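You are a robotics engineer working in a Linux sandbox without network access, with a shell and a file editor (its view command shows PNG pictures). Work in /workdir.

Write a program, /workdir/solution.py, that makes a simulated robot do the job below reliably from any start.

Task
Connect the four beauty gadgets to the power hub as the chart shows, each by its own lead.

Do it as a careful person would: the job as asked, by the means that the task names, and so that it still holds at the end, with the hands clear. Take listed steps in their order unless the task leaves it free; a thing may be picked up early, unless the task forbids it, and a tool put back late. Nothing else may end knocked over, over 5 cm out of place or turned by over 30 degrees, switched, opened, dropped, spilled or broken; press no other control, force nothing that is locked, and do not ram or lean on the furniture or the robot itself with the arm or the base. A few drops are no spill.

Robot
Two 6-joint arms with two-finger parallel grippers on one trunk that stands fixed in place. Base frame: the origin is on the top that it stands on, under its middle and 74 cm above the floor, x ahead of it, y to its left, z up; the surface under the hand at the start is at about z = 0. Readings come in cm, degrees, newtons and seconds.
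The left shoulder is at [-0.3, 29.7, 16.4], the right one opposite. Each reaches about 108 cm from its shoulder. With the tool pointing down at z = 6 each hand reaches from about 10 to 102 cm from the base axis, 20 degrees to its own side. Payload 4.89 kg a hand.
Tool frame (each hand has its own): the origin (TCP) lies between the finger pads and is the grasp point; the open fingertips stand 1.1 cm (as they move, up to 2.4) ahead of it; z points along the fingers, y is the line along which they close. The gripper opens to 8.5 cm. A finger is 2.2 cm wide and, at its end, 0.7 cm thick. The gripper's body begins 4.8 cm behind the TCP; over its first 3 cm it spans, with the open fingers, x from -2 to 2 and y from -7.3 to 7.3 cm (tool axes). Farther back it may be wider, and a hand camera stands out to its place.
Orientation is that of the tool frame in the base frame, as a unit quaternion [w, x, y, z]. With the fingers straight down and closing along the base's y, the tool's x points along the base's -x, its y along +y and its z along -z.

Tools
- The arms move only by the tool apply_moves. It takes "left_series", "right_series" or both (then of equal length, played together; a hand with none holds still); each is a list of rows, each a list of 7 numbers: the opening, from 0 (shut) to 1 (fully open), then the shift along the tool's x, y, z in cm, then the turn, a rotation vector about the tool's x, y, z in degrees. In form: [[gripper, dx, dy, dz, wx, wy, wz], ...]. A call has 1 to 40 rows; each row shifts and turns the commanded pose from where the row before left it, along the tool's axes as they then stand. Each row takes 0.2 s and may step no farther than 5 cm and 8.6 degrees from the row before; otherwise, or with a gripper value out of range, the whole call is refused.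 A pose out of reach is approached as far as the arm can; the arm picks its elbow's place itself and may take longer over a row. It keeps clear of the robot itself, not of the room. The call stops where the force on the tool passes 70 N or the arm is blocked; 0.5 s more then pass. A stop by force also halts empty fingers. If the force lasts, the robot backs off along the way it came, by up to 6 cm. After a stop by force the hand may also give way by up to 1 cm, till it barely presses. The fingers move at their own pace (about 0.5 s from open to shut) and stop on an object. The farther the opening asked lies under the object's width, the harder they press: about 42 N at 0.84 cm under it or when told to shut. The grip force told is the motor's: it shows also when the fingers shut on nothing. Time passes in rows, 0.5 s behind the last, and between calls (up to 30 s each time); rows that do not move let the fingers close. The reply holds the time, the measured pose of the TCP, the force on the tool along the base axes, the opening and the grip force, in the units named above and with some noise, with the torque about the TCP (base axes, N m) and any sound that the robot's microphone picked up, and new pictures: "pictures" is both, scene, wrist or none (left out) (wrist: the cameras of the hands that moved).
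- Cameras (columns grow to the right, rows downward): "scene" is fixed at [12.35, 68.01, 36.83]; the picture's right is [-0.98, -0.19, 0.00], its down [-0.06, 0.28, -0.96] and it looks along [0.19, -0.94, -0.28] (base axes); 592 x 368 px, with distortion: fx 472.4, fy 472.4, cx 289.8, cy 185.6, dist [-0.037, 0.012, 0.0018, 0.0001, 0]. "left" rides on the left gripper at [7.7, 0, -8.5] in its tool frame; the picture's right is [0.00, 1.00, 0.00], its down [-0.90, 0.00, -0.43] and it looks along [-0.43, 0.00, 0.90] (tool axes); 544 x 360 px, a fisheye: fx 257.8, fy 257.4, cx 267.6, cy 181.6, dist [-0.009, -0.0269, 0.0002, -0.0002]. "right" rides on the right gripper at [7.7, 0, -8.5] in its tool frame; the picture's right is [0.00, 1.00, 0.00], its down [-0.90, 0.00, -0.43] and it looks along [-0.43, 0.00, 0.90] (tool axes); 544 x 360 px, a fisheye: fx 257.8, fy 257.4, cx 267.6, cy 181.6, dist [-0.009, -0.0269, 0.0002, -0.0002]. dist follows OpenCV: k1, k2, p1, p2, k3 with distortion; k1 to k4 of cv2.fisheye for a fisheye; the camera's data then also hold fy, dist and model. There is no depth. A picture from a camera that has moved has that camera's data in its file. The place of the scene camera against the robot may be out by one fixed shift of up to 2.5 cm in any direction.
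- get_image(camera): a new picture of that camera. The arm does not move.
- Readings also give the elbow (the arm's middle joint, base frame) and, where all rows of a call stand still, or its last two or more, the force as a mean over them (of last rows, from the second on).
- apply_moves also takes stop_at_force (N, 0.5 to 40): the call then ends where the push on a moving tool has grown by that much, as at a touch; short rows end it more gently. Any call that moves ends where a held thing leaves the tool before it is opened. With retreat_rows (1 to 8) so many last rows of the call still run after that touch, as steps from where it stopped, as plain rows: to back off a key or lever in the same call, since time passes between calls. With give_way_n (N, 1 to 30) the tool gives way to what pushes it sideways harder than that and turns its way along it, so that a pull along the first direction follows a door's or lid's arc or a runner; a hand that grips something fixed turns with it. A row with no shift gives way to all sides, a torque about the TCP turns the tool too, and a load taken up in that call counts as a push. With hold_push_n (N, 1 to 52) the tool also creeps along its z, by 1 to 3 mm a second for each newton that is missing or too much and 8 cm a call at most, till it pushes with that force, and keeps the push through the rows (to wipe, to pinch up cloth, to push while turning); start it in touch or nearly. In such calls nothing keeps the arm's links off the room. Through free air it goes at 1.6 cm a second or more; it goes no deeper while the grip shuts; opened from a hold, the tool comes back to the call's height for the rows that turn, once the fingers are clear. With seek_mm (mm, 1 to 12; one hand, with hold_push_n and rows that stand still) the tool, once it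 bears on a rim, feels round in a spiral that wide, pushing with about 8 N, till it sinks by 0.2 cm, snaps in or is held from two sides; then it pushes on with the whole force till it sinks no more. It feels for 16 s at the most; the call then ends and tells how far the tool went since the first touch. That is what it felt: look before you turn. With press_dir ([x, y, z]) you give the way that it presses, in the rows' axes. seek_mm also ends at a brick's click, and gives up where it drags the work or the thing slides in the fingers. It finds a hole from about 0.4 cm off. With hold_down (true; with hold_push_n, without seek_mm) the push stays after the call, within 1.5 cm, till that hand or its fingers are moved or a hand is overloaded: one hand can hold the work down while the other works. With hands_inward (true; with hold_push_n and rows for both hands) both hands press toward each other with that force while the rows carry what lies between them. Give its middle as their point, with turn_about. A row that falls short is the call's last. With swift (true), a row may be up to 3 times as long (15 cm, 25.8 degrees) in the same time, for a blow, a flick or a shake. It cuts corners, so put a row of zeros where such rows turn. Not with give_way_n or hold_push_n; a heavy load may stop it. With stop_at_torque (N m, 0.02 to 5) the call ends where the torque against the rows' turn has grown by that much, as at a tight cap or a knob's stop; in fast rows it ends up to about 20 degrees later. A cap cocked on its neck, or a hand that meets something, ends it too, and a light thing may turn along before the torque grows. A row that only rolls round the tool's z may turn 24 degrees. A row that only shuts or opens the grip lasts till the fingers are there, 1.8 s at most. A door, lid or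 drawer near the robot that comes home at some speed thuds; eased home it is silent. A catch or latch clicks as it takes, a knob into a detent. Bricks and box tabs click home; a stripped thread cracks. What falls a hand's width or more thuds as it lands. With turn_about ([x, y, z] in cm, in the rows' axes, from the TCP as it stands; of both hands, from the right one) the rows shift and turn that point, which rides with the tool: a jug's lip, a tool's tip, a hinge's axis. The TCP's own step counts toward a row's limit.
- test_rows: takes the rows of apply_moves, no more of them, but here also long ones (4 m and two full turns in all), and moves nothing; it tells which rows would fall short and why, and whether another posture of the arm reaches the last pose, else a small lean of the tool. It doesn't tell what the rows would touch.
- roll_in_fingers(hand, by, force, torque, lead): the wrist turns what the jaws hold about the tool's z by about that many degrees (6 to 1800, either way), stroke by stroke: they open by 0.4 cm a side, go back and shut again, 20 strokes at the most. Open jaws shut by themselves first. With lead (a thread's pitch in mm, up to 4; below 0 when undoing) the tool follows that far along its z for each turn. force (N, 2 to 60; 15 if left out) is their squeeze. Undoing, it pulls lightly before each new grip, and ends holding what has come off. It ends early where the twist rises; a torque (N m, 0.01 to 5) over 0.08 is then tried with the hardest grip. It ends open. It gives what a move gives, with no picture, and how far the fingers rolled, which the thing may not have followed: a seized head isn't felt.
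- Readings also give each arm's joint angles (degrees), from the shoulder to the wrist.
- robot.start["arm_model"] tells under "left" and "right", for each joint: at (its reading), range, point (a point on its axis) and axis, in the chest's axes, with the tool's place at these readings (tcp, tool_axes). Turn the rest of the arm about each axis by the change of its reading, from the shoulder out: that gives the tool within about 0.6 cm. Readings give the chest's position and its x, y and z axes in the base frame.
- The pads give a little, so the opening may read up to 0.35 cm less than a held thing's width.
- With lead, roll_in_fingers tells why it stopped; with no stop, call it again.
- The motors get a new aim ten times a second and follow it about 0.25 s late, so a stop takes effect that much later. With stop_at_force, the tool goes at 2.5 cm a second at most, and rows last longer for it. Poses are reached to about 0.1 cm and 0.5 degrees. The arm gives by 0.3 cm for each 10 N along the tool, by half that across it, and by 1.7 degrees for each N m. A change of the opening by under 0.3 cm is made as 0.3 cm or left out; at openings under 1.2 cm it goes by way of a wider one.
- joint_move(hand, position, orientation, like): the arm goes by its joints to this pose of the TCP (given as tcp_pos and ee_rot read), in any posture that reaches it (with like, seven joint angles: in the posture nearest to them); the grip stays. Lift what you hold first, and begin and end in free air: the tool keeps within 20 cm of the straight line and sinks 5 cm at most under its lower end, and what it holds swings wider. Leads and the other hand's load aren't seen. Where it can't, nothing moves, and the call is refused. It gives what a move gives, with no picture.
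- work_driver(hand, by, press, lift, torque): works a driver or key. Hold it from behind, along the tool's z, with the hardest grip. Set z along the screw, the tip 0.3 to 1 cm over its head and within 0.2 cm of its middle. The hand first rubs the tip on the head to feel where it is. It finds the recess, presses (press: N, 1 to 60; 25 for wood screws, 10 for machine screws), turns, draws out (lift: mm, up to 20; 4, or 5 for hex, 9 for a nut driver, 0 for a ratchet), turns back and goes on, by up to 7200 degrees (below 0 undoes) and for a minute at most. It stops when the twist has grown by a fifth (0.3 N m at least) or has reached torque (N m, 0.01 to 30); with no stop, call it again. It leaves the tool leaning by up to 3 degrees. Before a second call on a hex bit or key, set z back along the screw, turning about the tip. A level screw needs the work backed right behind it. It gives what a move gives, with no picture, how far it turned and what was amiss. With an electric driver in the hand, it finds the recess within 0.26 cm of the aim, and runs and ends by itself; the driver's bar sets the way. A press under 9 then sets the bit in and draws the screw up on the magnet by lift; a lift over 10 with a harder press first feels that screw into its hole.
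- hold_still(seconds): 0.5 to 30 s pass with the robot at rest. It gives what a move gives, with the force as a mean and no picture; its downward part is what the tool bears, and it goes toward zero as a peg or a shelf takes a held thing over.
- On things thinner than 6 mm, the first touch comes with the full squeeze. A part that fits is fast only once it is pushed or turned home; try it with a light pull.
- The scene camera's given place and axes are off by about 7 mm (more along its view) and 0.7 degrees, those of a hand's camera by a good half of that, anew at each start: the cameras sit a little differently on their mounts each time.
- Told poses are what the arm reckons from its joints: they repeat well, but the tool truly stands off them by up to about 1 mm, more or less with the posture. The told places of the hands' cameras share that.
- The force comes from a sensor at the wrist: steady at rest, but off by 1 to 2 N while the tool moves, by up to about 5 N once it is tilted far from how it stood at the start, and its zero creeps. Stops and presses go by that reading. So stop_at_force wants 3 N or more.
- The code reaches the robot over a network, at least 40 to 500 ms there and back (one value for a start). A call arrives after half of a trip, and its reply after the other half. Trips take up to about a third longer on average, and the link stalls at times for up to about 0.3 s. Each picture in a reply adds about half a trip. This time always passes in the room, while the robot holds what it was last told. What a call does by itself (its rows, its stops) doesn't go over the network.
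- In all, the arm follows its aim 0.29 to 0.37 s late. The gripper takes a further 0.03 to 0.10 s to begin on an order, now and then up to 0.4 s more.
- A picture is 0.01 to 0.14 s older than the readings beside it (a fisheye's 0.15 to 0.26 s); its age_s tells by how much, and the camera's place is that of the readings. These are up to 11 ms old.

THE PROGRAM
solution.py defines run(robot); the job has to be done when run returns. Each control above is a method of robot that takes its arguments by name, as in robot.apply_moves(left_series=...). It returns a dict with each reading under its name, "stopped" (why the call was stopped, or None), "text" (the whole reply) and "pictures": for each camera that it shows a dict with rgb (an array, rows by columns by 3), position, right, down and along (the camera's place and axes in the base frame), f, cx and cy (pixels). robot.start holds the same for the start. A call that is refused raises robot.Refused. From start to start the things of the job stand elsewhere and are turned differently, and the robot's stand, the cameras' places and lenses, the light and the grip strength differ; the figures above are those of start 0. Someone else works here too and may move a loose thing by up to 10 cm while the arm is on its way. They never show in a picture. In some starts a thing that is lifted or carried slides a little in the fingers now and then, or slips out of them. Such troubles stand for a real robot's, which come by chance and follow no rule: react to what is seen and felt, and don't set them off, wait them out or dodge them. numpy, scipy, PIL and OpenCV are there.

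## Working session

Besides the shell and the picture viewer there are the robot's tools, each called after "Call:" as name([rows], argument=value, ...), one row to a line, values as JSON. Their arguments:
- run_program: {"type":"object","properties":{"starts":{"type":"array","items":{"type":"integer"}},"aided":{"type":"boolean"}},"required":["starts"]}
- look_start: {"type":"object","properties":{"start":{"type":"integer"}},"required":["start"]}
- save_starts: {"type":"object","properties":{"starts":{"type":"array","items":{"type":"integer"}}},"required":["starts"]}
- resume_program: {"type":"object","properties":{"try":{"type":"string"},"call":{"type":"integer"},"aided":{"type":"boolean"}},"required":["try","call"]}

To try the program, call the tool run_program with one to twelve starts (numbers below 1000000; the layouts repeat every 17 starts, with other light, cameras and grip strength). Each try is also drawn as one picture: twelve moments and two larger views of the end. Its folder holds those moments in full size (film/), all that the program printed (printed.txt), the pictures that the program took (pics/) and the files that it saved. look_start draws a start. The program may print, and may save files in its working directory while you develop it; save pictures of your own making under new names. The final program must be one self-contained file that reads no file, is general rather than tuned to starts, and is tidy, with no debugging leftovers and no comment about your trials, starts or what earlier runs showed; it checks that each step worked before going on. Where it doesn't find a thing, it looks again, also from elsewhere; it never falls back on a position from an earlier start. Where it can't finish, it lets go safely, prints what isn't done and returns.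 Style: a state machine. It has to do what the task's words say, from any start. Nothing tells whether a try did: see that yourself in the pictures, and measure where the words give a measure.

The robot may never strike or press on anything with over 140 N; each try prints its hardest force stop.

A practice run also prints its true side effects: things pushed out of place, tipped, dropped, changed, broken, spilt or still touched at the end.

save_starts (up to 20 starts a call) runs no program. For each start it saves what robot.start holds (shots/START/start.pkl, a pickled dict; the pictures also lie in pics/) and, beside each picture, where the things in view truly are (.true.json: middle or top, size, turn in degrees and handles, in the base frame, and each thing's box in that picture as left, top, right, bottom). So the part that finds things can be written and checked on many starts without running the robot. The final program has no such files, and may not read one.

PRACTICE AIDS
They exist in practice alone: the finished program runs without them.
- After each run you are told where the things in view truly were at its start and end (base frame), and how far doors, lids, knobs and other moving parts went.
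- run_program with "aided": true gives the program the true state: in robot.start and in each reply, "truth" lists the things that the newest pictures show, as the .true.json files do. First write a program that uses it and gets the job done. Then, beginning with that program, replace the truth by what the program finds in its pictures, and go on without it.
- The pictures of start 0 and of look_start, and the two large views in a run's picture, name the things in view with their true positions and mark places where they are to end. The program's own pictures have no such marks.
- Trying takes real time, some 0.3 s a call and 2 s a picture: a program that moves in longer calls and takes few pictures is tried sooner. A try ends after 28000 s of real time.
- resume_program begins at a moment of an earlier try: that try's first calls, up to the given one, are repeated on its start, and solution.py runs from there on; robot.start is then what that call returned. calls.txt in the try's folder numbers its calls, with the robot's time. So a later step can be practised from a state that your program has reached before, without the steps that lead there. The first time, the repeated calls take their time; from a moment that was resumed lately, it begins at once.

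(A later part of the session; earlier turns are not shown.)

```bash
cd /workdir && cat src/30_devices.py src/40_hand.py
```

```text
# ---------------------------------------------------------------- finding devices and their ports

def hue_match(tints, model):
    """1 where the colour is the device's, 0 where it is not."""
    logs = np.log(tints + 0.02)
    gap = np.hypot(logs[..., 0] - logs[..., 1] - model.hue[0], logs[..., 2] - logs[..., 1] - model.hue[1])
    reach = 0.07 + 0.25 * np.hypot(*model.hue)
    return np.clip(2 * (1.25 - gap / reach), 0, 1) * (tints[..., 1] > 0.3)


def on_face(middle, yaw, across, up):
    """Points on an upright face that is seen when looking toward `yaw`."""
    across, up = grid(np.asarray(across, float), np.asarray(up, float))
    return middle + across[..., None] * attitude(yaw)[:, 1] + up[..., None] * UP


def port_near(view, place, yaw, kind, reach=(0.3, 0.3), window=(1.1, 0.65)):
    """The dark opening nearest in shape to a port, within `reach` of a place on a face. Also its likeness."""
    step = 0.04
    across, up = (step * np.arange(-round(half / step), round(half / step) + 1) for half in np.add(reach, window))
    face = on_face(place, yaw, across, up)
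    grey = view.tints(face).mean(-1)
    y, z = grid(*(step * np.arange(-round(half / step), round(half / step) + 1) for half in window))
    y, z = np.abs(y) / kind.socket_width * 2, np.abs(z) / kind.socket_height * 2
    shape = blur(((np.hypot(y, z) if kind is BARREL else np.maximum(y, z)) > 1).astype(np.float32), 2.0)
    likeness = cv2.matchTemplate(grey, shape, cv2.TM_CCOEFF_NORMED)
    i, j = np.unravel_index(np.argmax(likeness), likeness.shape)
    patch = np.s_[i:i + shape.shape[0], j:j + shape.shape[1]]
    bright, dark = np.median(grey[patch][shape > 0.9]), np.median(grey[patch][shape < 0.4])
    weight = np.clip((bright - grey[patch]) / max(bright - dark, 1e-3) - 0.3, 1e-6, 0.4) * (shape < 0.97) + 1e-9
    middle = (face[patch] * weight[..., None]).sum((0, 1)) / weight.sum()
    return middle, float(likeness[i, j]) if dark < 0.8 * bright else 0.0


class Device:
    """The hub or a gadget: the middle of its face at port height, and the heading into that face."""

    def __init__(self, model, place=None, yaw=0.0):
        self.model, self.place, self.yaw = model, place, yaw

    def is_found(self):
        return self.place is not None

    def at(self, depth=0.0, across=0.0, height=PORT_HEIGHT):
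        return self.place + attitude(self.yaw) @ [depth, across, height - PORT_HEIGHT]

    def port(self, number):
        return self.at(across=self.model.ports[number][0])

    def holds(self, points, margin):
        """Which points lie in the device, or within the margin of it."""
        depth, across, _ = np.moveaxis((points - self.place) @ attitude(self.yaw), -1, 0)
        top = np.where(depth > self.model.set_back - margin, self.model.height, BASE_HEIGHT)
        return ((depth > -margin) & (depth < BASE_DEPTH + margin)
                & (np.abs(across) < self.model.width / 2 + margin) & (points[..., 2] < top + margin))

    def likeness(self, view):
        """How well the device's colour fills its face and ends at the face's borders."""
        half = self.model.width / 2
        inside = on_face(self.place, self.yaw, np.linspace(0.9 - half, half - 0.9, 15), (-2.0, -0.9, 0.8, 2.3))
        beside = on_face(self.place, self.yaw, (-half - 0.5, half + 0.5), (-1.5, -0.5, 0.5))
        below = on_face(self.place, self.yaw, np.linspace(1 - half, half - 1, 9), (-PORT_HEIGHT - 0.7,))
        if view.sees(inside).mean() < 0.6:
            return 0.0
        filled = hue_match(view.tints(inside), self.model)[view.sees(inside)].mean()
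        return float(filled - 0.5 * hue_match(view.tints(beside), self.model).mean()
                     - hue_match(view.tints(below), self.model).mean())

    def squared_yaw(self, view):
        """The heading that makes the line where the face meets the table sharpest."""
        half, hue = self.model.width / 2 - 1.3, np.array(self.model.hue)
        across, ups = np.linspace(-half, half, 60), np.arange(-0.9, 0.9, 0.05) - PORT_HEIGHT
        yaws, sharpness = self.yaw + np.arange(-14, 14.1, 0.5), []
        for yaw in yaws:
            logs = np.log(view.tints(on_face(self.place, yaw, across, ups)) + 0.02)
            own = np.clip((logs[..., ::2] - logs[..., 1:2]) @ hue / (hue @ hue), -0.5, 1.5).mean(0)
            sharpness.append(np.sum((own[3:] - own[:-3]) ** 2))
        weight = np.maximum(sharpness - np.percentile(sharpness, 75), 1e-9)
        return float(weight @ yaws / weight.sum())


def dark_spots(view):
    """Where small dark spots in the picture would be if they were ports."""
    grey = blur(view.rgb.mean(2), 0.7)
    contrast = 1 - grey / (cv2.morphologyEx(grey, cv2.MORPH_CLOSE, np.ones((13, 13), np.uint8)) + 1)
    count, _, stats, middles = cv2.connectedComponentsWithStats((contrast > 0.22).astype(np.uint8))
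    small = (stats[:, cv2.CC_STAT_AREA] >= 4) & (stats[:, 2:4].max(1) < 30)
    spots = view.at_height(middles[small], PORT_HEIGHT)
    offset = spots - view.eye()
    return spots[view.sees(spots) & (offset[:, 0] > 10) & (np.linalg.norm(offset, axis=1) < 42)]


def find_device(views, model):
    """The device, if one of the views shows a free port in its face; else None."""
    best, best_score = None, 1.55
    for view in views:
        for spot in dark_spots(view):
            if hue_match(view.tints(on_face(spot, 0, (-1.4, -1.1, 1.1, 1.4), (-0.3, 0.3))), model).mean() < 0.5:
                continue
            for across, kind in model.ports:
                port, likeness = port_near(view, spot, 0.0, kind)
                if likeness < 0.6:
                    continue
                port = view.at_height(view.project(port), PORT_HEIGHT)
                aslant = abs(yaw_of(port - view.eye())) / 250
                for yaw in range(-40, 41, 4):
                    device = Device(model, port - across * attitude(yaw)[:, 1], float(yaw))
                    score = likeness + device.likeness(view) - aslant - abs(yaw) / 400
                    if score > best_score:
                        best, best_score = (view, device, port, across), score
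    if best is None:
        return None
    view, device, port, across = best
    for _ in range(2):
        device.yaw = device.squared_yaw(view)
        device.place = port - across * attitude(device.yaw)[:, 1]
    device.score = best_score
    return device


# ---------------------------------------------------------------- moving the hand

class Pose(namedtuple("Pose", "place yaw lean roll", defaults=(0.0,))):
    """A pose of the tool: the TCP, the heading, the fingers' lean toward it and the roll about it."""

    def axes(self):
        return attitude(self.yaw, self.lean, self.roll) @ DOWN

    def shifted(self, by):
        return self._replace(place=self.place + by)

    def raised_to(self, height):
        return self.shifted(UP * (height - self.place[2]))


def fingertips_at(place, yaw, lean, roll=0.0):
    """The pose that puts the nearly shut fingertips at a place."""
    pose = Pose(np.asarray(place, float), yaw, lean, roll)
    return pose.shifted(-SHUT_TIP * pose.axes()[:, 2])


def on_table(place, yaw, lean, height=0.13):
    """The pose over a place with the lowest corner of the fingertips at a height, within the wrist's range."""
    dip = FINGER_HALF_WIDTH * abs(np.sin(np.radians(lean)))
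    return fingertips_at(place * [1, 1, 0] + UP * (height + dip), (yaw + 235) % 360 - 235, lean)


def arc(plugs, cord, length, yaw, lean):
    """Poses that lift a cord from the table in an arc about its plugs, till that length of it hangs over them."""
    radius, angles = np.linalg.norm((cord - plugs)[:2]), np.linspace(0, np.pi / 2, 7)
    heights = radius * np.sin(angles) + (length + 3.5 - radius) * (angles / angles[-1]) ** 7
    return [on_table(plugs + (cord - plugs) * np.cos(angle), yaw, lean, height)
            for angle, height in zip(angles, heights)]


def hand_hull(opening):
    """Points on the outside of the fingers, the gripper's body, the camera and the wrist (tool frame)."""
    half = opening / 2
    side = [(x, half + y, z) for x in (-1.1, 1.1) for y, z in ((0, 2.4), (0.8, 2.4), (1.3, 1.0), (1.3, -0.5))]
    side += [(x, y, z) for x in (-2, 2) for y, z in ((half + 2.3, -1.3), (half / 2 + 4.4, -3.4), (7, -5.3), (7, -7.5))]
    points = side + [(x, -y, z) for x, y, z in side]
    points += [(7.7 + x, y, -8.5 + z) for x in (-2, 2.5) for y in (-2.5, 2.5) for z in (-2.5, 1.5)]
    points += [(-6, y, z) for y in (-2, 2) for z in (-12.7, -8.3)]
    return np.vstack([points] + [np.roll(ring(z, radius), -1, 1) for z, radius in ((-8, 4), (-13, 4), (-19, 5))])


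class Hand:
    """One hand, moved through poses in the base frame. It keeps track of the pose that it was last told."""

    def __init__(self, robot, side):
        self.robot, self.side, self.reply = robot, side, robot.start
        self.camera = Camera(robot.start, side)
        self.place, self.axes = self.measured()
        self.yaw, self.opening = 0.0, FULL_OPENING
        self.snaps = 0

    def measured(self):
        return np.array(self.reply[self.side + "_tcp_pos"], float), axes_of(self.reply[self.side + "_ee_rot"])

    def force(self):
        return np.array(self.reply.get(self.side + "_mean force", self.reply[self.side + "_wrist_force"]), float)

    def was_stopped(self):
        return bool(self.reply["stopped"])

    def width(self):
        return float(self.reply[self.side + "_width"])

    def pose(self):
        yaw, pitch, roll = Rotation.from_matrix(self.axes @ DOWN).as_euler("ZYX", degrees=True)
        return Pose(self.place, self.yaw + wrap(yaw - self.yaw), -pitch, roll)

    def path(self, goals, step, turn):
        poses, last = [], self.pose()
        for goal in goals:
            swing = np.abs(np.subtract(goal[1:], last[1:])).sum()
            count = int(max(1, np.ceil(np.linalg.norm(goal.place - last.place) / step), np.ceil(swing / turn)))
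            for share in np.arange(1, count + 1) / count:
                poses.append(Pose(*(a + share * (b - a) for a, b in zip(last, goal))))
            last = goal
        return poses

    def rows(self, poses):
        rows, place, axes = [], self.place, self.axes
        for pose in poses:
            change = np.append((pose.place - place) @ axes, np.degrees(rotvec_of(axes.T @ pose.axes())))
            rows.append([self.opening / FULL_OPENING] + change.round(5).tolist())
            place, axes = pose.place, pose.axes()
        return rows

    def reaches(self, *goals):
        rows = self.rows(self.path(goals, 60.0, 90.0))
        return "every row is in reach" in self.robot.test_rows(**{self.side + "_series": rows})["text"]

    def move(self, *goals, opening=None, step=4.0, turn=8.0, rest=0, loaded=False, **options):
        """Goes through the poses and rests there for some rows. False if it was stopped or fell short."""
        if opening is not None:
            self.opening = float(np.clip(opening, 0, FULL_OPENING))
        poses = self.path(goals, step, turn)
        poses += [poses[-1] if poses else self.pose()] * rest
        pictures = options.pop("pictures", "none")
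        while poses:
            now, poses = poses[:40], poses[40:]
            self.reply = self.robot.apply_moves(**{self.side + "_series": self.rows(now)}, **options,
                                                pictures="none" if poses else pictures)
            text = self.reply["text"]
            self.snaps += any(line.startswith("heard") and "snap" in line for line in text.splitlines())
            trace("call", str(self.reply["stopped"]).replace("the force on the tool", "force")[15:85], [l[:110] for l in text.splitlines() if not l.startswith(("time_s", "left_", "right_", "chest", "stop"))], self.measured()[0].round(1)) if self.reply["stopped"] or "leant" in text or "out of reach" in text or "heard" in text and "heard: snap\n" not in text + "\n" else 0  #DBG
            place, axes = self.measured()
            if self.reply["stopped"] or "out of reach" in text:
                self.yaw = min(now, key=lambda pose: np.linalg.norm(pose.axes() - axes)).yaw
                self.place, self.axes = place, axes
                return False
            self.place, self.axes, self.yaw = now[-1].place, now[-1].axes(), now[-1].yaw
            if not loaded:
                self.place = self.place + 0.3 * (place - self.place)
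                self.axes = self.axes @ turned(0.3 * rotvec_of(self.axes.T @ axes))
        return True

    def grip(self, opening):
        self.move(opening=opening, rest=2, loaded=True)
        return self.width()

    def look(self, *goals, **options):
        """Moves, comes to rest and takes a picture."""
        self.move(*goals, rest=2, pictures="wrist", **options)
        pictures = self.reply.get("pictures") or {}
        if self.side not in pictures or self.reply["stopped"]:
            pictures = self.robot.get_image(camera=self.side)["pictures"]
        view = View(pictures[self.side], self.camera, self.width())
        keep(view)  #DBG
        return view

    def camera_at(self, place, lean):
        """The pose with the heading straight ahead that puts the camera at a place."""
        pose = Pose(np.asarray(place, float), 0.0, lean)
        return pose.shifted(-pose.axes() @ self.camera.told_place)


def tool_pose_at(robot, side, angles):
    """The TCP and the tool's quaternion at given joint angles."""
    model = robot.start["arm_model"][side]
    axes, shift = np.eye(3), np.array(robot.start["chest position"], float)
    for angle, at, axis, point in zip(angles, model["at"], model["axis"], np.array(model["point"])):
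        turn = turned(np.radians(angle - at) * np.array(axis))
        shift, axes = shift + axes @ (point - turn @ point), axes @ turn
    quaternion = Rotation.from_matrix(axes @ np.array(model["tool_axes"]).T).as_quat()
    return (shift + axes @ model["tcp"]).tolist(), np.roll(quaternion, 1).tolist()
```

```bash
cd /workdir && cat src/50_job.py
```

```text
# ---------------------------------------------------------------- the job

class Job:
    """The state machine. Each state is a method that returns the next state, or None at the end."""

    def __init__(self, robot):
        self.robot, self.hand = robot, Hand(robot, "left")
        self.devices = {model: Device(model) for model in MODELS}
        self.hub = self.devices[HUB]
        self.leads = [Lead(colour, self.hub, number, self.devices[gadget]) for number, (colour, gadget) in enumerate(CHART)]
        self.leads.sort(key=lambda lead: ORDER.index(lead.colour))
        self.ends = [end for lead in self.leads for end in lead.ends]
        self.plan, self.missed, self.port_lost = None, [], False
        self.lead = self.moved = self.laid = self.hanging = None
        self.end = self.plug = self.held = self.way = self.taken_at = self.entered = None
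        self.pokes = self.presses = 0

    def run(self):
        state = self.make_room
        while state is not None:
            state = state()
        self.finish()

    # ---- where things are

    def front(self):
        return self.hub.place[0]

    def others_lying(self, lead):
        return [other for other in self.leads if other is not lead and other.is_loose() and other.line is not None]

    def blockers(self, lead):
        """The loose leads that this one would cover."""
        return [other for other in self.others_lying(lead)
                if other.moves < MOST_MOVES and gap_to(lead.loop(), other.line[::5]) < 2.0]

    def is_clear(self, pose, opening):
        """Whether the hand keeps off the devices, the plugs in them and the other arm."""
        points = pose.place + hand_hull(opening) @ pose.axes().T
        plugs = [end.plug().at(along) for end in self.ends if end.taken for along in (-1, -2, -3)]
        return not (any(device.is_found() and device.holds(points, 0.25).any() for device in self.devices.values())
                    or any(np.linalg.norm(points - place, axis=1).min() < 1.3 for place in plugs)
                    or np.linalg.norm((points - self.hand.reply["right_elbow"])[:, :2], axis=1).min() < ARM_RADIUS)

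    def look_from(self, pose):
        """Lifts the empty hand clear of the cords, opens it and takes a picture from a pose."""
        now = self.hand.pose()
        if now.place[2] < 9:
            self.hand.move(now.raised_to(10.0))
        return self.hand.look(pose, opening=FULL_OPENING)

    def look_down(self, place, height):
        """A view from above a place, or from as near to that as the arm gets."""
        easy, nearest = self.front() - 17, min(place[0], self.front() - 11)
        for x in np.append(np.arange(nearest, easy, 4.0), max(nearest, easy)):
            pose = self.hand.camera_at([x, np.clip(place[1], -42, 32), height], -17.0)
            if x >= easy or self.is_clear(pose, FULL_OPENING) and self.hand.reaches(pose):
                return self.look_from(pose)

    def look_along(self, x, offsets):
        """Views from high above, in a row along the devices."""
        ys = self.hub.place[1] + np.array(offsets)
        return [self.look_down((x, y), 33.0) for y in ys[::1 if self.hand.place[1] > ys.mean() else -1]]

    def table_plan(self, views):
        return Plan(views, (-4.0, -54.0), (self.front() - 0.3, 44.0))

    def shows_home(self, end, view):
        """Whether the view shows the plug where it went home."""
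        plug = end.plug().refine([view], SEATED)
        trace("   seated", str(end), plug.fit, plug.place - end.port(), plug.yaw()) if plug.fit < 0.5 or np.linalg.norm(plug.place - end.port()) > 0.35 else 0  #DBG
        return plug.fit > 0.3 and np.linalg.norm(plug.place - end.port()) < 0.6

    # ---- states: getting ready

    def make_room(self):
        """Takes the right arm up and out of the way: the left one reaches everything."""
        right = Hand(self.robot, "right")
        self.hand.move(Pose(np.array([32.0, 10.0, 32.0]), 0.0, 0.0))
        right.move(Pose(np.array([42.0, right.place[1], 45.0]), 0.0, 0.0))
        position, orientation = tool_pose_at(self.robot, "right", PARKED)
        self.robot.joint_move(hand="right", position=position, orientation=orientation, like=PARKED)
        return self.calibrate

    def calibrate(self):
        views = [self.look_from(self.hand.camera_at([24.0, y, 31.0], -15.0)) for y in (10.0, -10.0, -28.0)]
        misfit = calibrate(views)
        learn_table_colour(views)
        trace("calibrate", misfit, self.hand.camera.error, self.hand.reply["right_elbow"])  #DBG
        return self.find_devices

    def find_devices(self):
        """Looks at the faces for free ports, also for those whose plugs were missed."""
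        views = [self.look_from(Pose(np.array([28.0, y, 15.0]), 0.0, 22.0)) for y in (-34.0, -14.0, 8.0)]
        for device in self.devices.values():
            if any(end.device is device and (not end.taken or end in self.missed) for end in self.ends):
                found = find_device(views, device.model)
                trace(device.model.name, found and (found.place.round(2).tolist(), round(found.yaw, 1), round(found.score, 2)))  #DBG
                if found:
                    device.place, device.yaw = found.place, found.yaw
        for end in self.missed:
            view = min(views, key=lambda view: abs(view.eye()[1] - end.port()[1]))
            end.taken, end.home = port_near(view, end.port(), end.device.yaw, end.kind)[1] < 0.8, False
            trace("MISSED", str(end), "taken", end.taken)  #DBG
        self.port_lost = False
        return self.survey if self.hub.is_found() else None

    def survey(self):
        """Checks the plugs that are in and finds the leads that are not; looks on where it misses one."""
        self.plan = self.table_plan(self.look_along(self.front() - 16, (28, 10, -8, -26)))
        for end in self.ends:
            if end.home or end.taken and end in self.missed:
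                view = self.plan.view_of(np.array([end.plug().at(0, side) for side in (-1, 1)]))
                seen = view and self.shows_home(end, view) or self.shows_home(end, self.look_down(end.port(), 22.0))
                if end.home and not seen:
                    self.missed.append(end)
                    self.port_lost = True
                end.home = seen
        if self.port_lost:
            return self.find_devices
        self.missed = []
        for x in (self.front() - 30, self.front() - 11, None):
            leads = [lead for lead in self.leads if lead.open_ends()]
            for lead in leads:
                lead.find(self.plan)
            trace("seen", *[f"{l.colour[:3]}[{'-' if l.line is None else round(len(l.line)*STEP)}]" + "".join(f"{p.kind.name[-1]}({p.middle()[0]:.0f},{p.middle()[1]:.0f},{p.yaw():.0f})" for p in l.plugs) for l in leads])  #DBG
            if x is None or all(lead.is_found() for lead in leads):
                return self.choose
            self.plan = self.table_plan(self.plan.views + self.look_along(x, (37, 19, 1, -17, -35)))

    def awkwardness(self, lead, plug):
        """How far it is from easy to begin a loose lead with this plug; 0 if it is easy."""
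        cost = max(0.0, abs(plug.yaw()) - 40) / 10 + 2 * way_in(self.plan, plug)[1]
        if len(lead.plugs) < 2:
            return cost + 1.0
        order = 1 if plug is lead.plugs[0] else -1
        mate, (port, mate_port) = lead.plugs[::order][1], lead.ports()[::order]
        return (cost + max(0.0, np.linalg.norm(port - plug.place) - 14) / 2
                + max(0.0, np.linalg.norm(mate_port - mate.place) - 19) / 2
                + max(0.0, 4 - order * (port[1] - mate.place[1])))

    def lies_ready(self, lead):
        """Whether a loose lead can be plugged in from where it lies, without disturbing another."""
        if not lead.plugs:
            return False
        awkward = min(self.awkwardness(lead, plug) for plug in lead.plugs)
        if lead is self.laid:
            return awkward < 2.5 * lead.moves + 4
        swept = list(lead.line) + lead.loop()
        return awkward < 1 and all(gap_to(swept, other.line[::5]) > 1.5 for other in self.others_lying(lead))

    def choose(self):
        """Keeps to one lead till it is in: clears its place, lays it before its ports, and plugs it in."""
        leads = [lead for lead in self.leads if lead.open_ends() and lead.line is not None and len(lead.ports()) == 2
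                 and lead.tries < MOST_TRIES and (lead.plugs or lead.moves < MOST_MOVES)]
        if not leads:
            return None
        lead = min(leads, key=lambda lead: (lead.is_loose(), lead is not self.lead, bool(self.blockers(lead))))
        self.lead = lead
        if lead.is_loose() and self.blockers(lead):
            self.moved = self.blockers(lead)[-1]
            return self.take_cord
        if lead.moves < MOST_MOVES and not (self.lies_ready(lead) if lead.is_loose() else lead.plugs):
            self.moved = lead
            return self.take_cord
        self.plug = min(lead.plugs, key=lambda plug: self.awkwardness(lead, plug))
        return self.inspect

    # ---- states: moving a lead by its cord

    def take_cord(self):
        """Takes the cord where nothing else lies and lifts it till the free plugs hang from the fingers.

        A lead that is to be plugged in next is taken a little off its middle, so that its plugs land apart.
        """
        hand, lead = self.hand, self.moved
        lead.moves += 1
        was = lead.line[lead.handle()]
        plan = self.table_plan(self.plan.views + [self.look_down(was + [3, 0, 0], 22.0)])
        lead.find(plan)
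        trace("== move", lead.colour, "for", self.lead.colour, "handle", was[:2].round(), "moves", lead.moves)  #DBG
        if lead.line is None or np.linalg.norm(lead.line[lead.handle()] - was) > 4:
            trace("GONE")  #DBG
            return self.survey
        opening, aside = CORD_ROOM + 2 * SIDE_GAP, 1.8 * (lead is self.lead and lead.is_loose())
        for (index, tangent), lean, turn in itertools.product(lead.holds(plan, aside), (0, 15, -15), (0, 180)):
            legs = np.array([index, (len(lead.line) - index) * lead.is_loose()])
            plugs = np.average(lead.line[[8, -8]], 0, legs ** 2.0)
            path = arc(plugs, lead.line[index], STEP * legs.max(), tangent + turn, lean)
            if all(self.is_clear(pose, opening) for pose in path) and hand.reaches(path[0].shifted(8 * UP), *path[::3]):
                break
        else:
            trace("NO HOLD")  #DBG
            return self.survey
        hand.move(path[0].raised_to(hand.place[2]), path[0].shifted(2 * UP), opening=opening)
        landed = hand.move(path[0], step=0.5, stop_at_force=SNAG)
        width = hand.grip(0.0)
        trace("cord", index, len(lead.line), path[0].place, round(path[0].yaw), lean, landed, "w", width)  #DBG
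        self.hanging = STEP * legs.max(), (-90 if lead.is_loose() else 180) + turn
        if 0.03 < width < 0.5:
            if hand.move(*path[1:], step=2.0, stop_at_force=SNAG):
                return self.lay_cord
            hand.move(*[pose for pose in path[:0:-1] if pose.place[2] < hand.place[2]], step=2.0)
        hand.grip(opening)
        return self.survey

    def landings(self, lead, ends):
        """Places to lay the plugs for these ends, the best first: clear of other cords, and near their ports."""
        aim = (ends[0].port() if len(ends) == 1 else np.mean(lead.ports(), 0)) * [1, 1, 0] - [9.5, 0, 0]
        xs, ys = grid(np.arange(-5.4, 3.31, 0.3), np.linspace(-1, 1, 41) * (2.6 if len(ends) == 1 else 5.5))
        room, others = np.stack([xs, ys, 0 * xs], -1), self.plan.leads - self.plan.masks[lead.colour]

        def cost(place):
            distance = np.linalg.norm(place - aim) * (0.8 if lead is self.lead else 0.3)
            crowding = 300 * self.plan.at(others, place + room).mean()
            return distance + crowding + (self.in_the_way(lead, place) if len(ends) == 2 else 0.0)

        return sorted((np.array([self.front() - gap, y, 0.0])
                       for gap in (7.0, 9.5, 12.0, 14.5) for y in np.arange(-42.0, 35.0)), key=cost)

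    def in_the_way(self, lead, place):
        """How much a loose lead would be in the way of the others if its plugs lay at a place."""
        shape, others = place + [(x, y, 0) for x in range(-17, 4, 4) for y in (-4, 0, 4)], self.others_lying(lead)
        cost = sum(12.0 for other in others if gap_to(other.line[::5], shape) < 1.0)
        if lead is self.lead:
            return cost
        return 2 * cost + sum(100.0 if other is self.lead else 6.0 for other in others if gap_to(other.loop(), shape) < 3.0)

    def lay_cord(self):
        """Sets the hanging plugs down and draws the cord back from them, so that they point at the devices."""
        hand, lead, (length, yaw) = self.hand, self.moved, self.hanging
        for place, lean in itertools.product(self.landings(lead, lead.open_ends())[:80], (0, 15, -15)):
            path = [pose.shifted(0.5 * UP) for pose in arc(place, place - [0.83 * length, 0, 0], length, yaw, lean)[::-1]]
            if all(self.is_clear(pose, 2.0) for pose in path[::3]) and hand.reaches(*path[::3]):
                break
        else:
            trace("NO LANDING")  #DBG
            path = [hand.pose(), hand.pose().raised_to(3.5)]
        trace("lay at", place[:2].round(), lean, "w", hand.width())  #DBG
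        if hand.move(path[0], step=2.0, rest=3, stop_at_force=SNAG):
            hand.move(*path[1:], step=1.5, stop_at_force=SNAG)
            self.laid = lead
        else:
            hand.move(hand.pose().raised_to(5.0), step=2.0, stop_at_force=SNAG)
        hand.grip(CORD_ROOM + 2 * SIDE_GAP)
        return self.survey

    # ---- states: taking a plug

    def inspect(self):
        """Looks at the chosen plug from straight above, and again from just over the hold."""
        lead, was = self.lead, self.plug.middle()
        lead.tries += 1
        trace("==", lead.colour, "plug at", was[:2].round(), "try", lead.tries)  #DBG
        view = self.look_down(was - [2, 0, 0], 22.0)
        plan = Plan([view], was - 13, (min(was[0] + 13, self.front() - 0.3), was[1] + 13))
        plugs = [plug for plug in lead.plugs_on(plan)
                 if np.linalg.norm(plug.middle() - was) < (1.0 if lead.is_loose() else 5.0)]
        if not plugs:
            trace("GONE")  #DBG
            return self.survey
        plug = plugs[0]
        lead.plugs = [plug if other is self.plug else other for other in lead.plugs]
        self.plug, self.way = plug, way_in(plan, plug)[0]
        opening = max(end.kind.width for end in lead.open_ends()) + 2 * SIDE_GAP
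        poses = [on_table(plug.at(HOLD_AT), plug.yaw(), LEAN, height) for height in (5.2, 0.13)]
        if not (all(self.is_clear(pose, opening) for pose in poses) and self.hand.reaches(*poses)):
            trace("NO HOLD")  #DBG
            self.moved = lead
            return self.take_cord
        close = self.hand.look(poses[0].shifted(2 * UP), poses[0], opening=opening)
        plug.refine([view, close], PROPPED)
        trace("plug", plug.kind.name, plug.place, "ypr", Rotation.from_matrix(plug.axes).as_euler("ZYX", degrees=True).round().tolist(), "fit", plug.fit, "way", self.way)  #DBG
        return self.grasp if plug.fit > 0.3 else self.survey

    def grasp(self):
        """Comes down where no cord lies, slides forward along the plug to the hold, and shuts the fingers.

        The width between the fingers tells which plug of the lead it is.
        """
        hand, lead, plug, opening = self.hand, self.lead, self.plug, self.hand.opening
        raised = plug.middle()[2] - plug.kind.height / 2
        hold = on_table(plug.at(HOLD_AT), plug.yaw(), LEAN, 0.13 + max(0.0, raised - 0.5))
        down = on_table(plug.at(HOLD_AT - self.way), plug.yaw(), LEAN)
        if not self.is_clear(down, opening):
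            down = hold
        hand.move(down.raised_to(hand.place[2]), down.shifted(2 * UP), step=2.5)
        landed = hand.move(down, hold, step=0.5, rest=1, stop_at_force=8)
        if np.linalg.norm(hand.place - hold.place) > 0.4:
            trace("NOT LANDED", hand.place - hold.place)  #DBG
            return self.survey
        width = hand.grip(0.0)
        ends = sorted(lead.open_ends(), key=lambda end: abs(end.port()[1] - plug.place[1]))
        if len(lead.plugs) == 2:
            ends.sort(key=lambda end: end.port()[1], reverse=plug is lead.plugs[0])
        flat = [end for end in ends if abs(width - end.kind.width + 0.03) < 0.14]
        on_edge = [end for end in ends if abs(width - end.kind.height) < 0.14]
        trace("grasp", landed, "width", width, "raised", raised, *map(str, flat[:1]))  #DBG
        if not flat + on_edge:
            hand.grip(opening)
            return self.survey
        self.end, self.taken_at = (flat + on_edge)[0], hand.pose()
        front, pitch = plug.place, plug.pitch()
        if raised < 0.18 and abs(pitch) < 6:
            front, pitch = front * [1, 1, 0] + UP * self.end.kind.height / 2, 0.0
        self.hold(front, attitude(self.taken_at.yaw, pitch))
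        return self.carry if flat else self.put_down

    def hold(self, front, axes):
        """Notes how a plug with this pose sits between the shut fingers."""
        place, tool = self.hand.measured()
        self.held = Plug(self.end.colour, self.end.kind, (front - place) @ tool * [1, 0, 1], tool.T @ axes)

    def lift(self):
        """Draws the held plug back from under any cord and lifts it. False if it is caught on something."""
        start = self.hand.pose()
        back = -heading(start.yaw) * self.is_clear(start.shifted(-1.5 * heading(start.yaw)), self.hand.width())
        path = [start.shifted(1.5 * back + height * UP) for height in (0.6, CARRY_HEIGHT)]
        if abs(start.yaw) > 30 and path[-1].place[0] > self.front() - 10:
            path.append(path[-1].shifted([self.front() - 10 - path[-1].place[0], 0, 0]))
        return self.hand.move(*path, step=1.5, stop_at_force=SNAG)

    def put_down(self):
        """Lays the held plug on a free place, pointing at the devices; one that is held on edge is tipped over."""
        hand = self.hand
        if hand.place[2] < self.taken_at.place[2] + 1:
            self.lift()
        else:
            hand.move(hand.pose().shifted([-2.5, 0, 0]), hand.pose().shifted([-4, 0, 2]), step=1.5, stop_at_force=2 * SNAG)
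        on_edge = hand.width() < self.held.kind.width - 0.25
        roll, height = ((-1) ** self.lead.tries * 40.0, 1.9) if on_edge else (0.0, 0.6)
        poses = (fingertips_at(place + UP * height, 0.0, LEAN, roll) for place in self.landings(self.lead, [self.end]))
        goal = next(pose for pose in poses if self.is_clear(pose, 3.0))
        trace("PUT DOWN", goal.place, "on edge", on_edge)  #DBG
        hand.move(goal.raised_to(hand.place[2]), step=2.0, stop_at_force=SNAG)
        hand.move(hand.pose().raised_to(goal.place[2]), step=0.5, stop_at_force=SNAG)
        hand.grip(self.held.kind.width + 1.2)
        hand.move(hand.pose().shifted(-4 * hand.axes[:, 2]), step=1.5)
        return self.survey

    # ---- states: plugging in

    def held_plug(self):
        place, axes = self.hand.measured()
        return Plug(self.held.colour, self.held.kind, place + axes @ self.held.place, axes @ self.held.axes)

    def before_port(self, gap, across=0.0, up=0.0):
        """The tool's pose with the plug level and its tip this far in front of its port."""
        yaw = self.end.device.yaw
        place = self.end.port() + attitude(yaw) @ [-gap - self.held.kind.tip, across, up]
        pose = Pose(place, yaw, float(np.degrees(np.arctan2(self.held.axes[2, 0], -self.held.axes[0, 0]))))
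        return pose.shifted(-pose.axes() @ self.held.place)

    def depth(self):
        """How far the held plug's tip is behind the device's face, unless it has slid in the fingers."""
        return float((self.held_plug().at(self.held.kind.tip) - self.end.port()) @ heading(self.end.device.yaw))

    def carry(self):
        over = self.before_port(3.0).raised_to(self.taken_at.place[2] + CARRY_HEIGHT)
        self.pokes = self.presses = 0
        return self.align if self.lift() and self.hand.move(over, step=2.0, stop_at_force=SNAG) else self.put_down

    def align(self):
        """Holds the plug before its port, and sees in one picture how it sits in the fingers and where the port is."""
        hand, end = self.hand, self.end
        view = hand.look(self.before_port(1.1), step=0.7, stop_at_force=2 * SNAG)
        if hand.width() < end.kind.height - 0.3:
            trace("DROPPED", hand.width())  #DBG
            hand.grip(2.0)
            return self.survey
        thought = self.held_plug()
        plug = thought.copy()
        plug.in_hand = True
        plug.refine([view], IN_HAND, (0.6, 0.35, 0.2))
        shift = plug.at(end.kind.tip) - thought.at(end.kind.tip)
        window = (end.kind.width / 2 - 0.05, end.kind.socket_height / 2 + 0.25)
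        port, likeness = port_near(view, end.port(), end.device.yaw, end.kind, (0.35, 0.8), window)
        port = view.at_height(view.project(port), PORT_HEIGHT)
        trace("align w", hand.width(), "mid", (plug.middle() - thought.middle())[2], "tip", shift[2], "pitch", plug.pitch(), "fit", plug.fit, "port", port[:2], (port - end.port())[:2], likeness)  #DBG
        if likeness < 0.55 or hand.was_stopped():
            self.port_lost = True
            return self.put_down
        end.device.place = end.device.place + port - end.port()
        if plug.fit < 0.3 or abs(shift[2]) > 0.6 or abs(hand.width() - end.kind.width) > 0.2:
            return self.put_down
        if abs(plug.middle()[2] - thought.middle()[2]) > 0.16:
            self.hold(plug.place, plug.axes)
        return self.insert

    def push(self, aim, gives_up):
        """Pushes toward the port in steps, giving way sideways. True if the plug was heard to snap home."""
        hand, into = self.hand, heading(self.end.device.yaw)
        snaps, home, force = hand.snaps, False, 0.0
        log = []  #DBG
        for _ in range(12):
            moved = hand.move(aim, step=0.25, rest=2, loaded=True, stop_at_force=35)
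            if force < FIRM:
                self.entered = self.depth()
            force = -float(hand.force() @ into)
            log.append(f"{self.depth():.2f}/{force:.0f}" + "!" * (hand.snaps > snaps))  #DBG
            if home or not moved or force > MOST_PUSH - 3 or hand.snaps == snaps and gives_up(force, self.depth()):
                break
            home = hand.snaps > snaps
            step = 0.2 if home else min(0.35, (MOST_PUSH - force) / STIFFNESS)
            aim = aim.shifted(into * step + (hand.force() + force * into) / 70)
        trace("  push", self.pokes, *log, (self.held_plug().at(self.end.kind.tip) - self.end.port())[1:], hand.force()[1:].round())  #DBG
        hand.move(hand.pose()._replace(place=hand.measured()[0]), step=0.5, rest=1, loaded=True)
        return hand.snaps > snaps

    def insert(self):
        """Pushes the plug in. Where its tip meets the face, it tries again a little to one side."""
        end, ready = self.end, self.before_port(0.35, *SEARCH[self.pokes])
        self.hand.move(ready, step=0.5, rest=1, stop_at_force=2 * SNAG)
        if self.push(ready.shifted(heading(ready.yaw) * 0.75),
                     lambda force, depth: force > 21 and (depth < 0.25 or depth > self.entered + 0.2) or depth > 4):
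            end.device.place = end.device.at(max(0.0, self.depth() - end.kind.tip - 0.3))
            end.home = True
            return self.release
        if 0.25 < self.entered < 3:
            return self.press_home
        self.pokes += 1
        self.hand.move(self.before_port(0.6, *SEARCH[self.pokes - 1]), step=0.5)
        return self.align if self.pokes < len(SEARCH) else self.put_down

    def press_home(self):
        """The plug is part of the way in but slides in the fingers: they take it behind its body and push there."""
        hand, end, kind, yaw = self.hand, self.end, self.end.kind, self.end.device.yaw
        self.presses += 1
        tip = end.port() + heading(yaw) * self.entered
        hand.grip(kind.width + 0.8)
        view = hand.look(fingertips_at(tip - heading(yaw) * 3.5 + 3.5 * UP, yaw, LEAN), step=1.0)
        plug = max((Plug(end.colour, kind, tip - axes[:, 0] * kind.tip, axes).refine([view], IN_PORT, about=0.6 * kind.tip)
                    for axes in (attitude(yaw, droop) for droop in (0, 7, 14))), key=lambda plug: plug.fit)
        trace("PRESS HOME", self.entered, "fit", plug.fit, "yaw", plug.yaw(), "droop", plug.pitch(), plug.at(kind.tip) - end.port())  #DBG
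        if plug.fit < 0.3:
            return self.survey
        behind = fingertips_at(plug.at(-kind.body - 1.35, 0, -0.7), yaw, LEAN + plug.pitch())
        hand.move(behind.shifted(2 * UP), behind, step=0.7, stop_at_force=SNAG)
        width = hand.grip(0.0)
        self.hold(plug.place, attitude(yaw, plug.pitch()))
        level = self.before_port(-self.entered)
        hand.move(level, step=0.3, rest=1, stop_at_force=2 * SNAG)
        trace("  relief", width, hand.force())  #DBG
        entered = self.entered
        end.home = self.push(level.shifted(heading(yaw) * 0.5), lambda force, depth: depth > entered + 1.3)
        self.entered = entered
        return self.release if end.home or self.presses == 3 else self.press_home

    def release(self):
        """Lets go of the plug in its port, and goes on to the lead's other plug if that is still to do."""
        hand, lead = self.hand, self.lead
        self.end.taken = True
        hand.grip(self.end.kind.width + 0.8)
        hand.move(hand.pose().shifted(-3 * hand.axes[:, 2]), step=1.0)
        lead.plugs = [plug for plug in lead.plugs if plug is not self.plug]
        if not (lead.plugs and lead.open_ends()):
            return self.survey
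        self.plug = lead.plugs[0]
        return self.inspect

    def finish(self):
        for end in self.ends:
            if not end.home:
                print("Not done:", end)


def run(robot):
    Job(robot).run()
```

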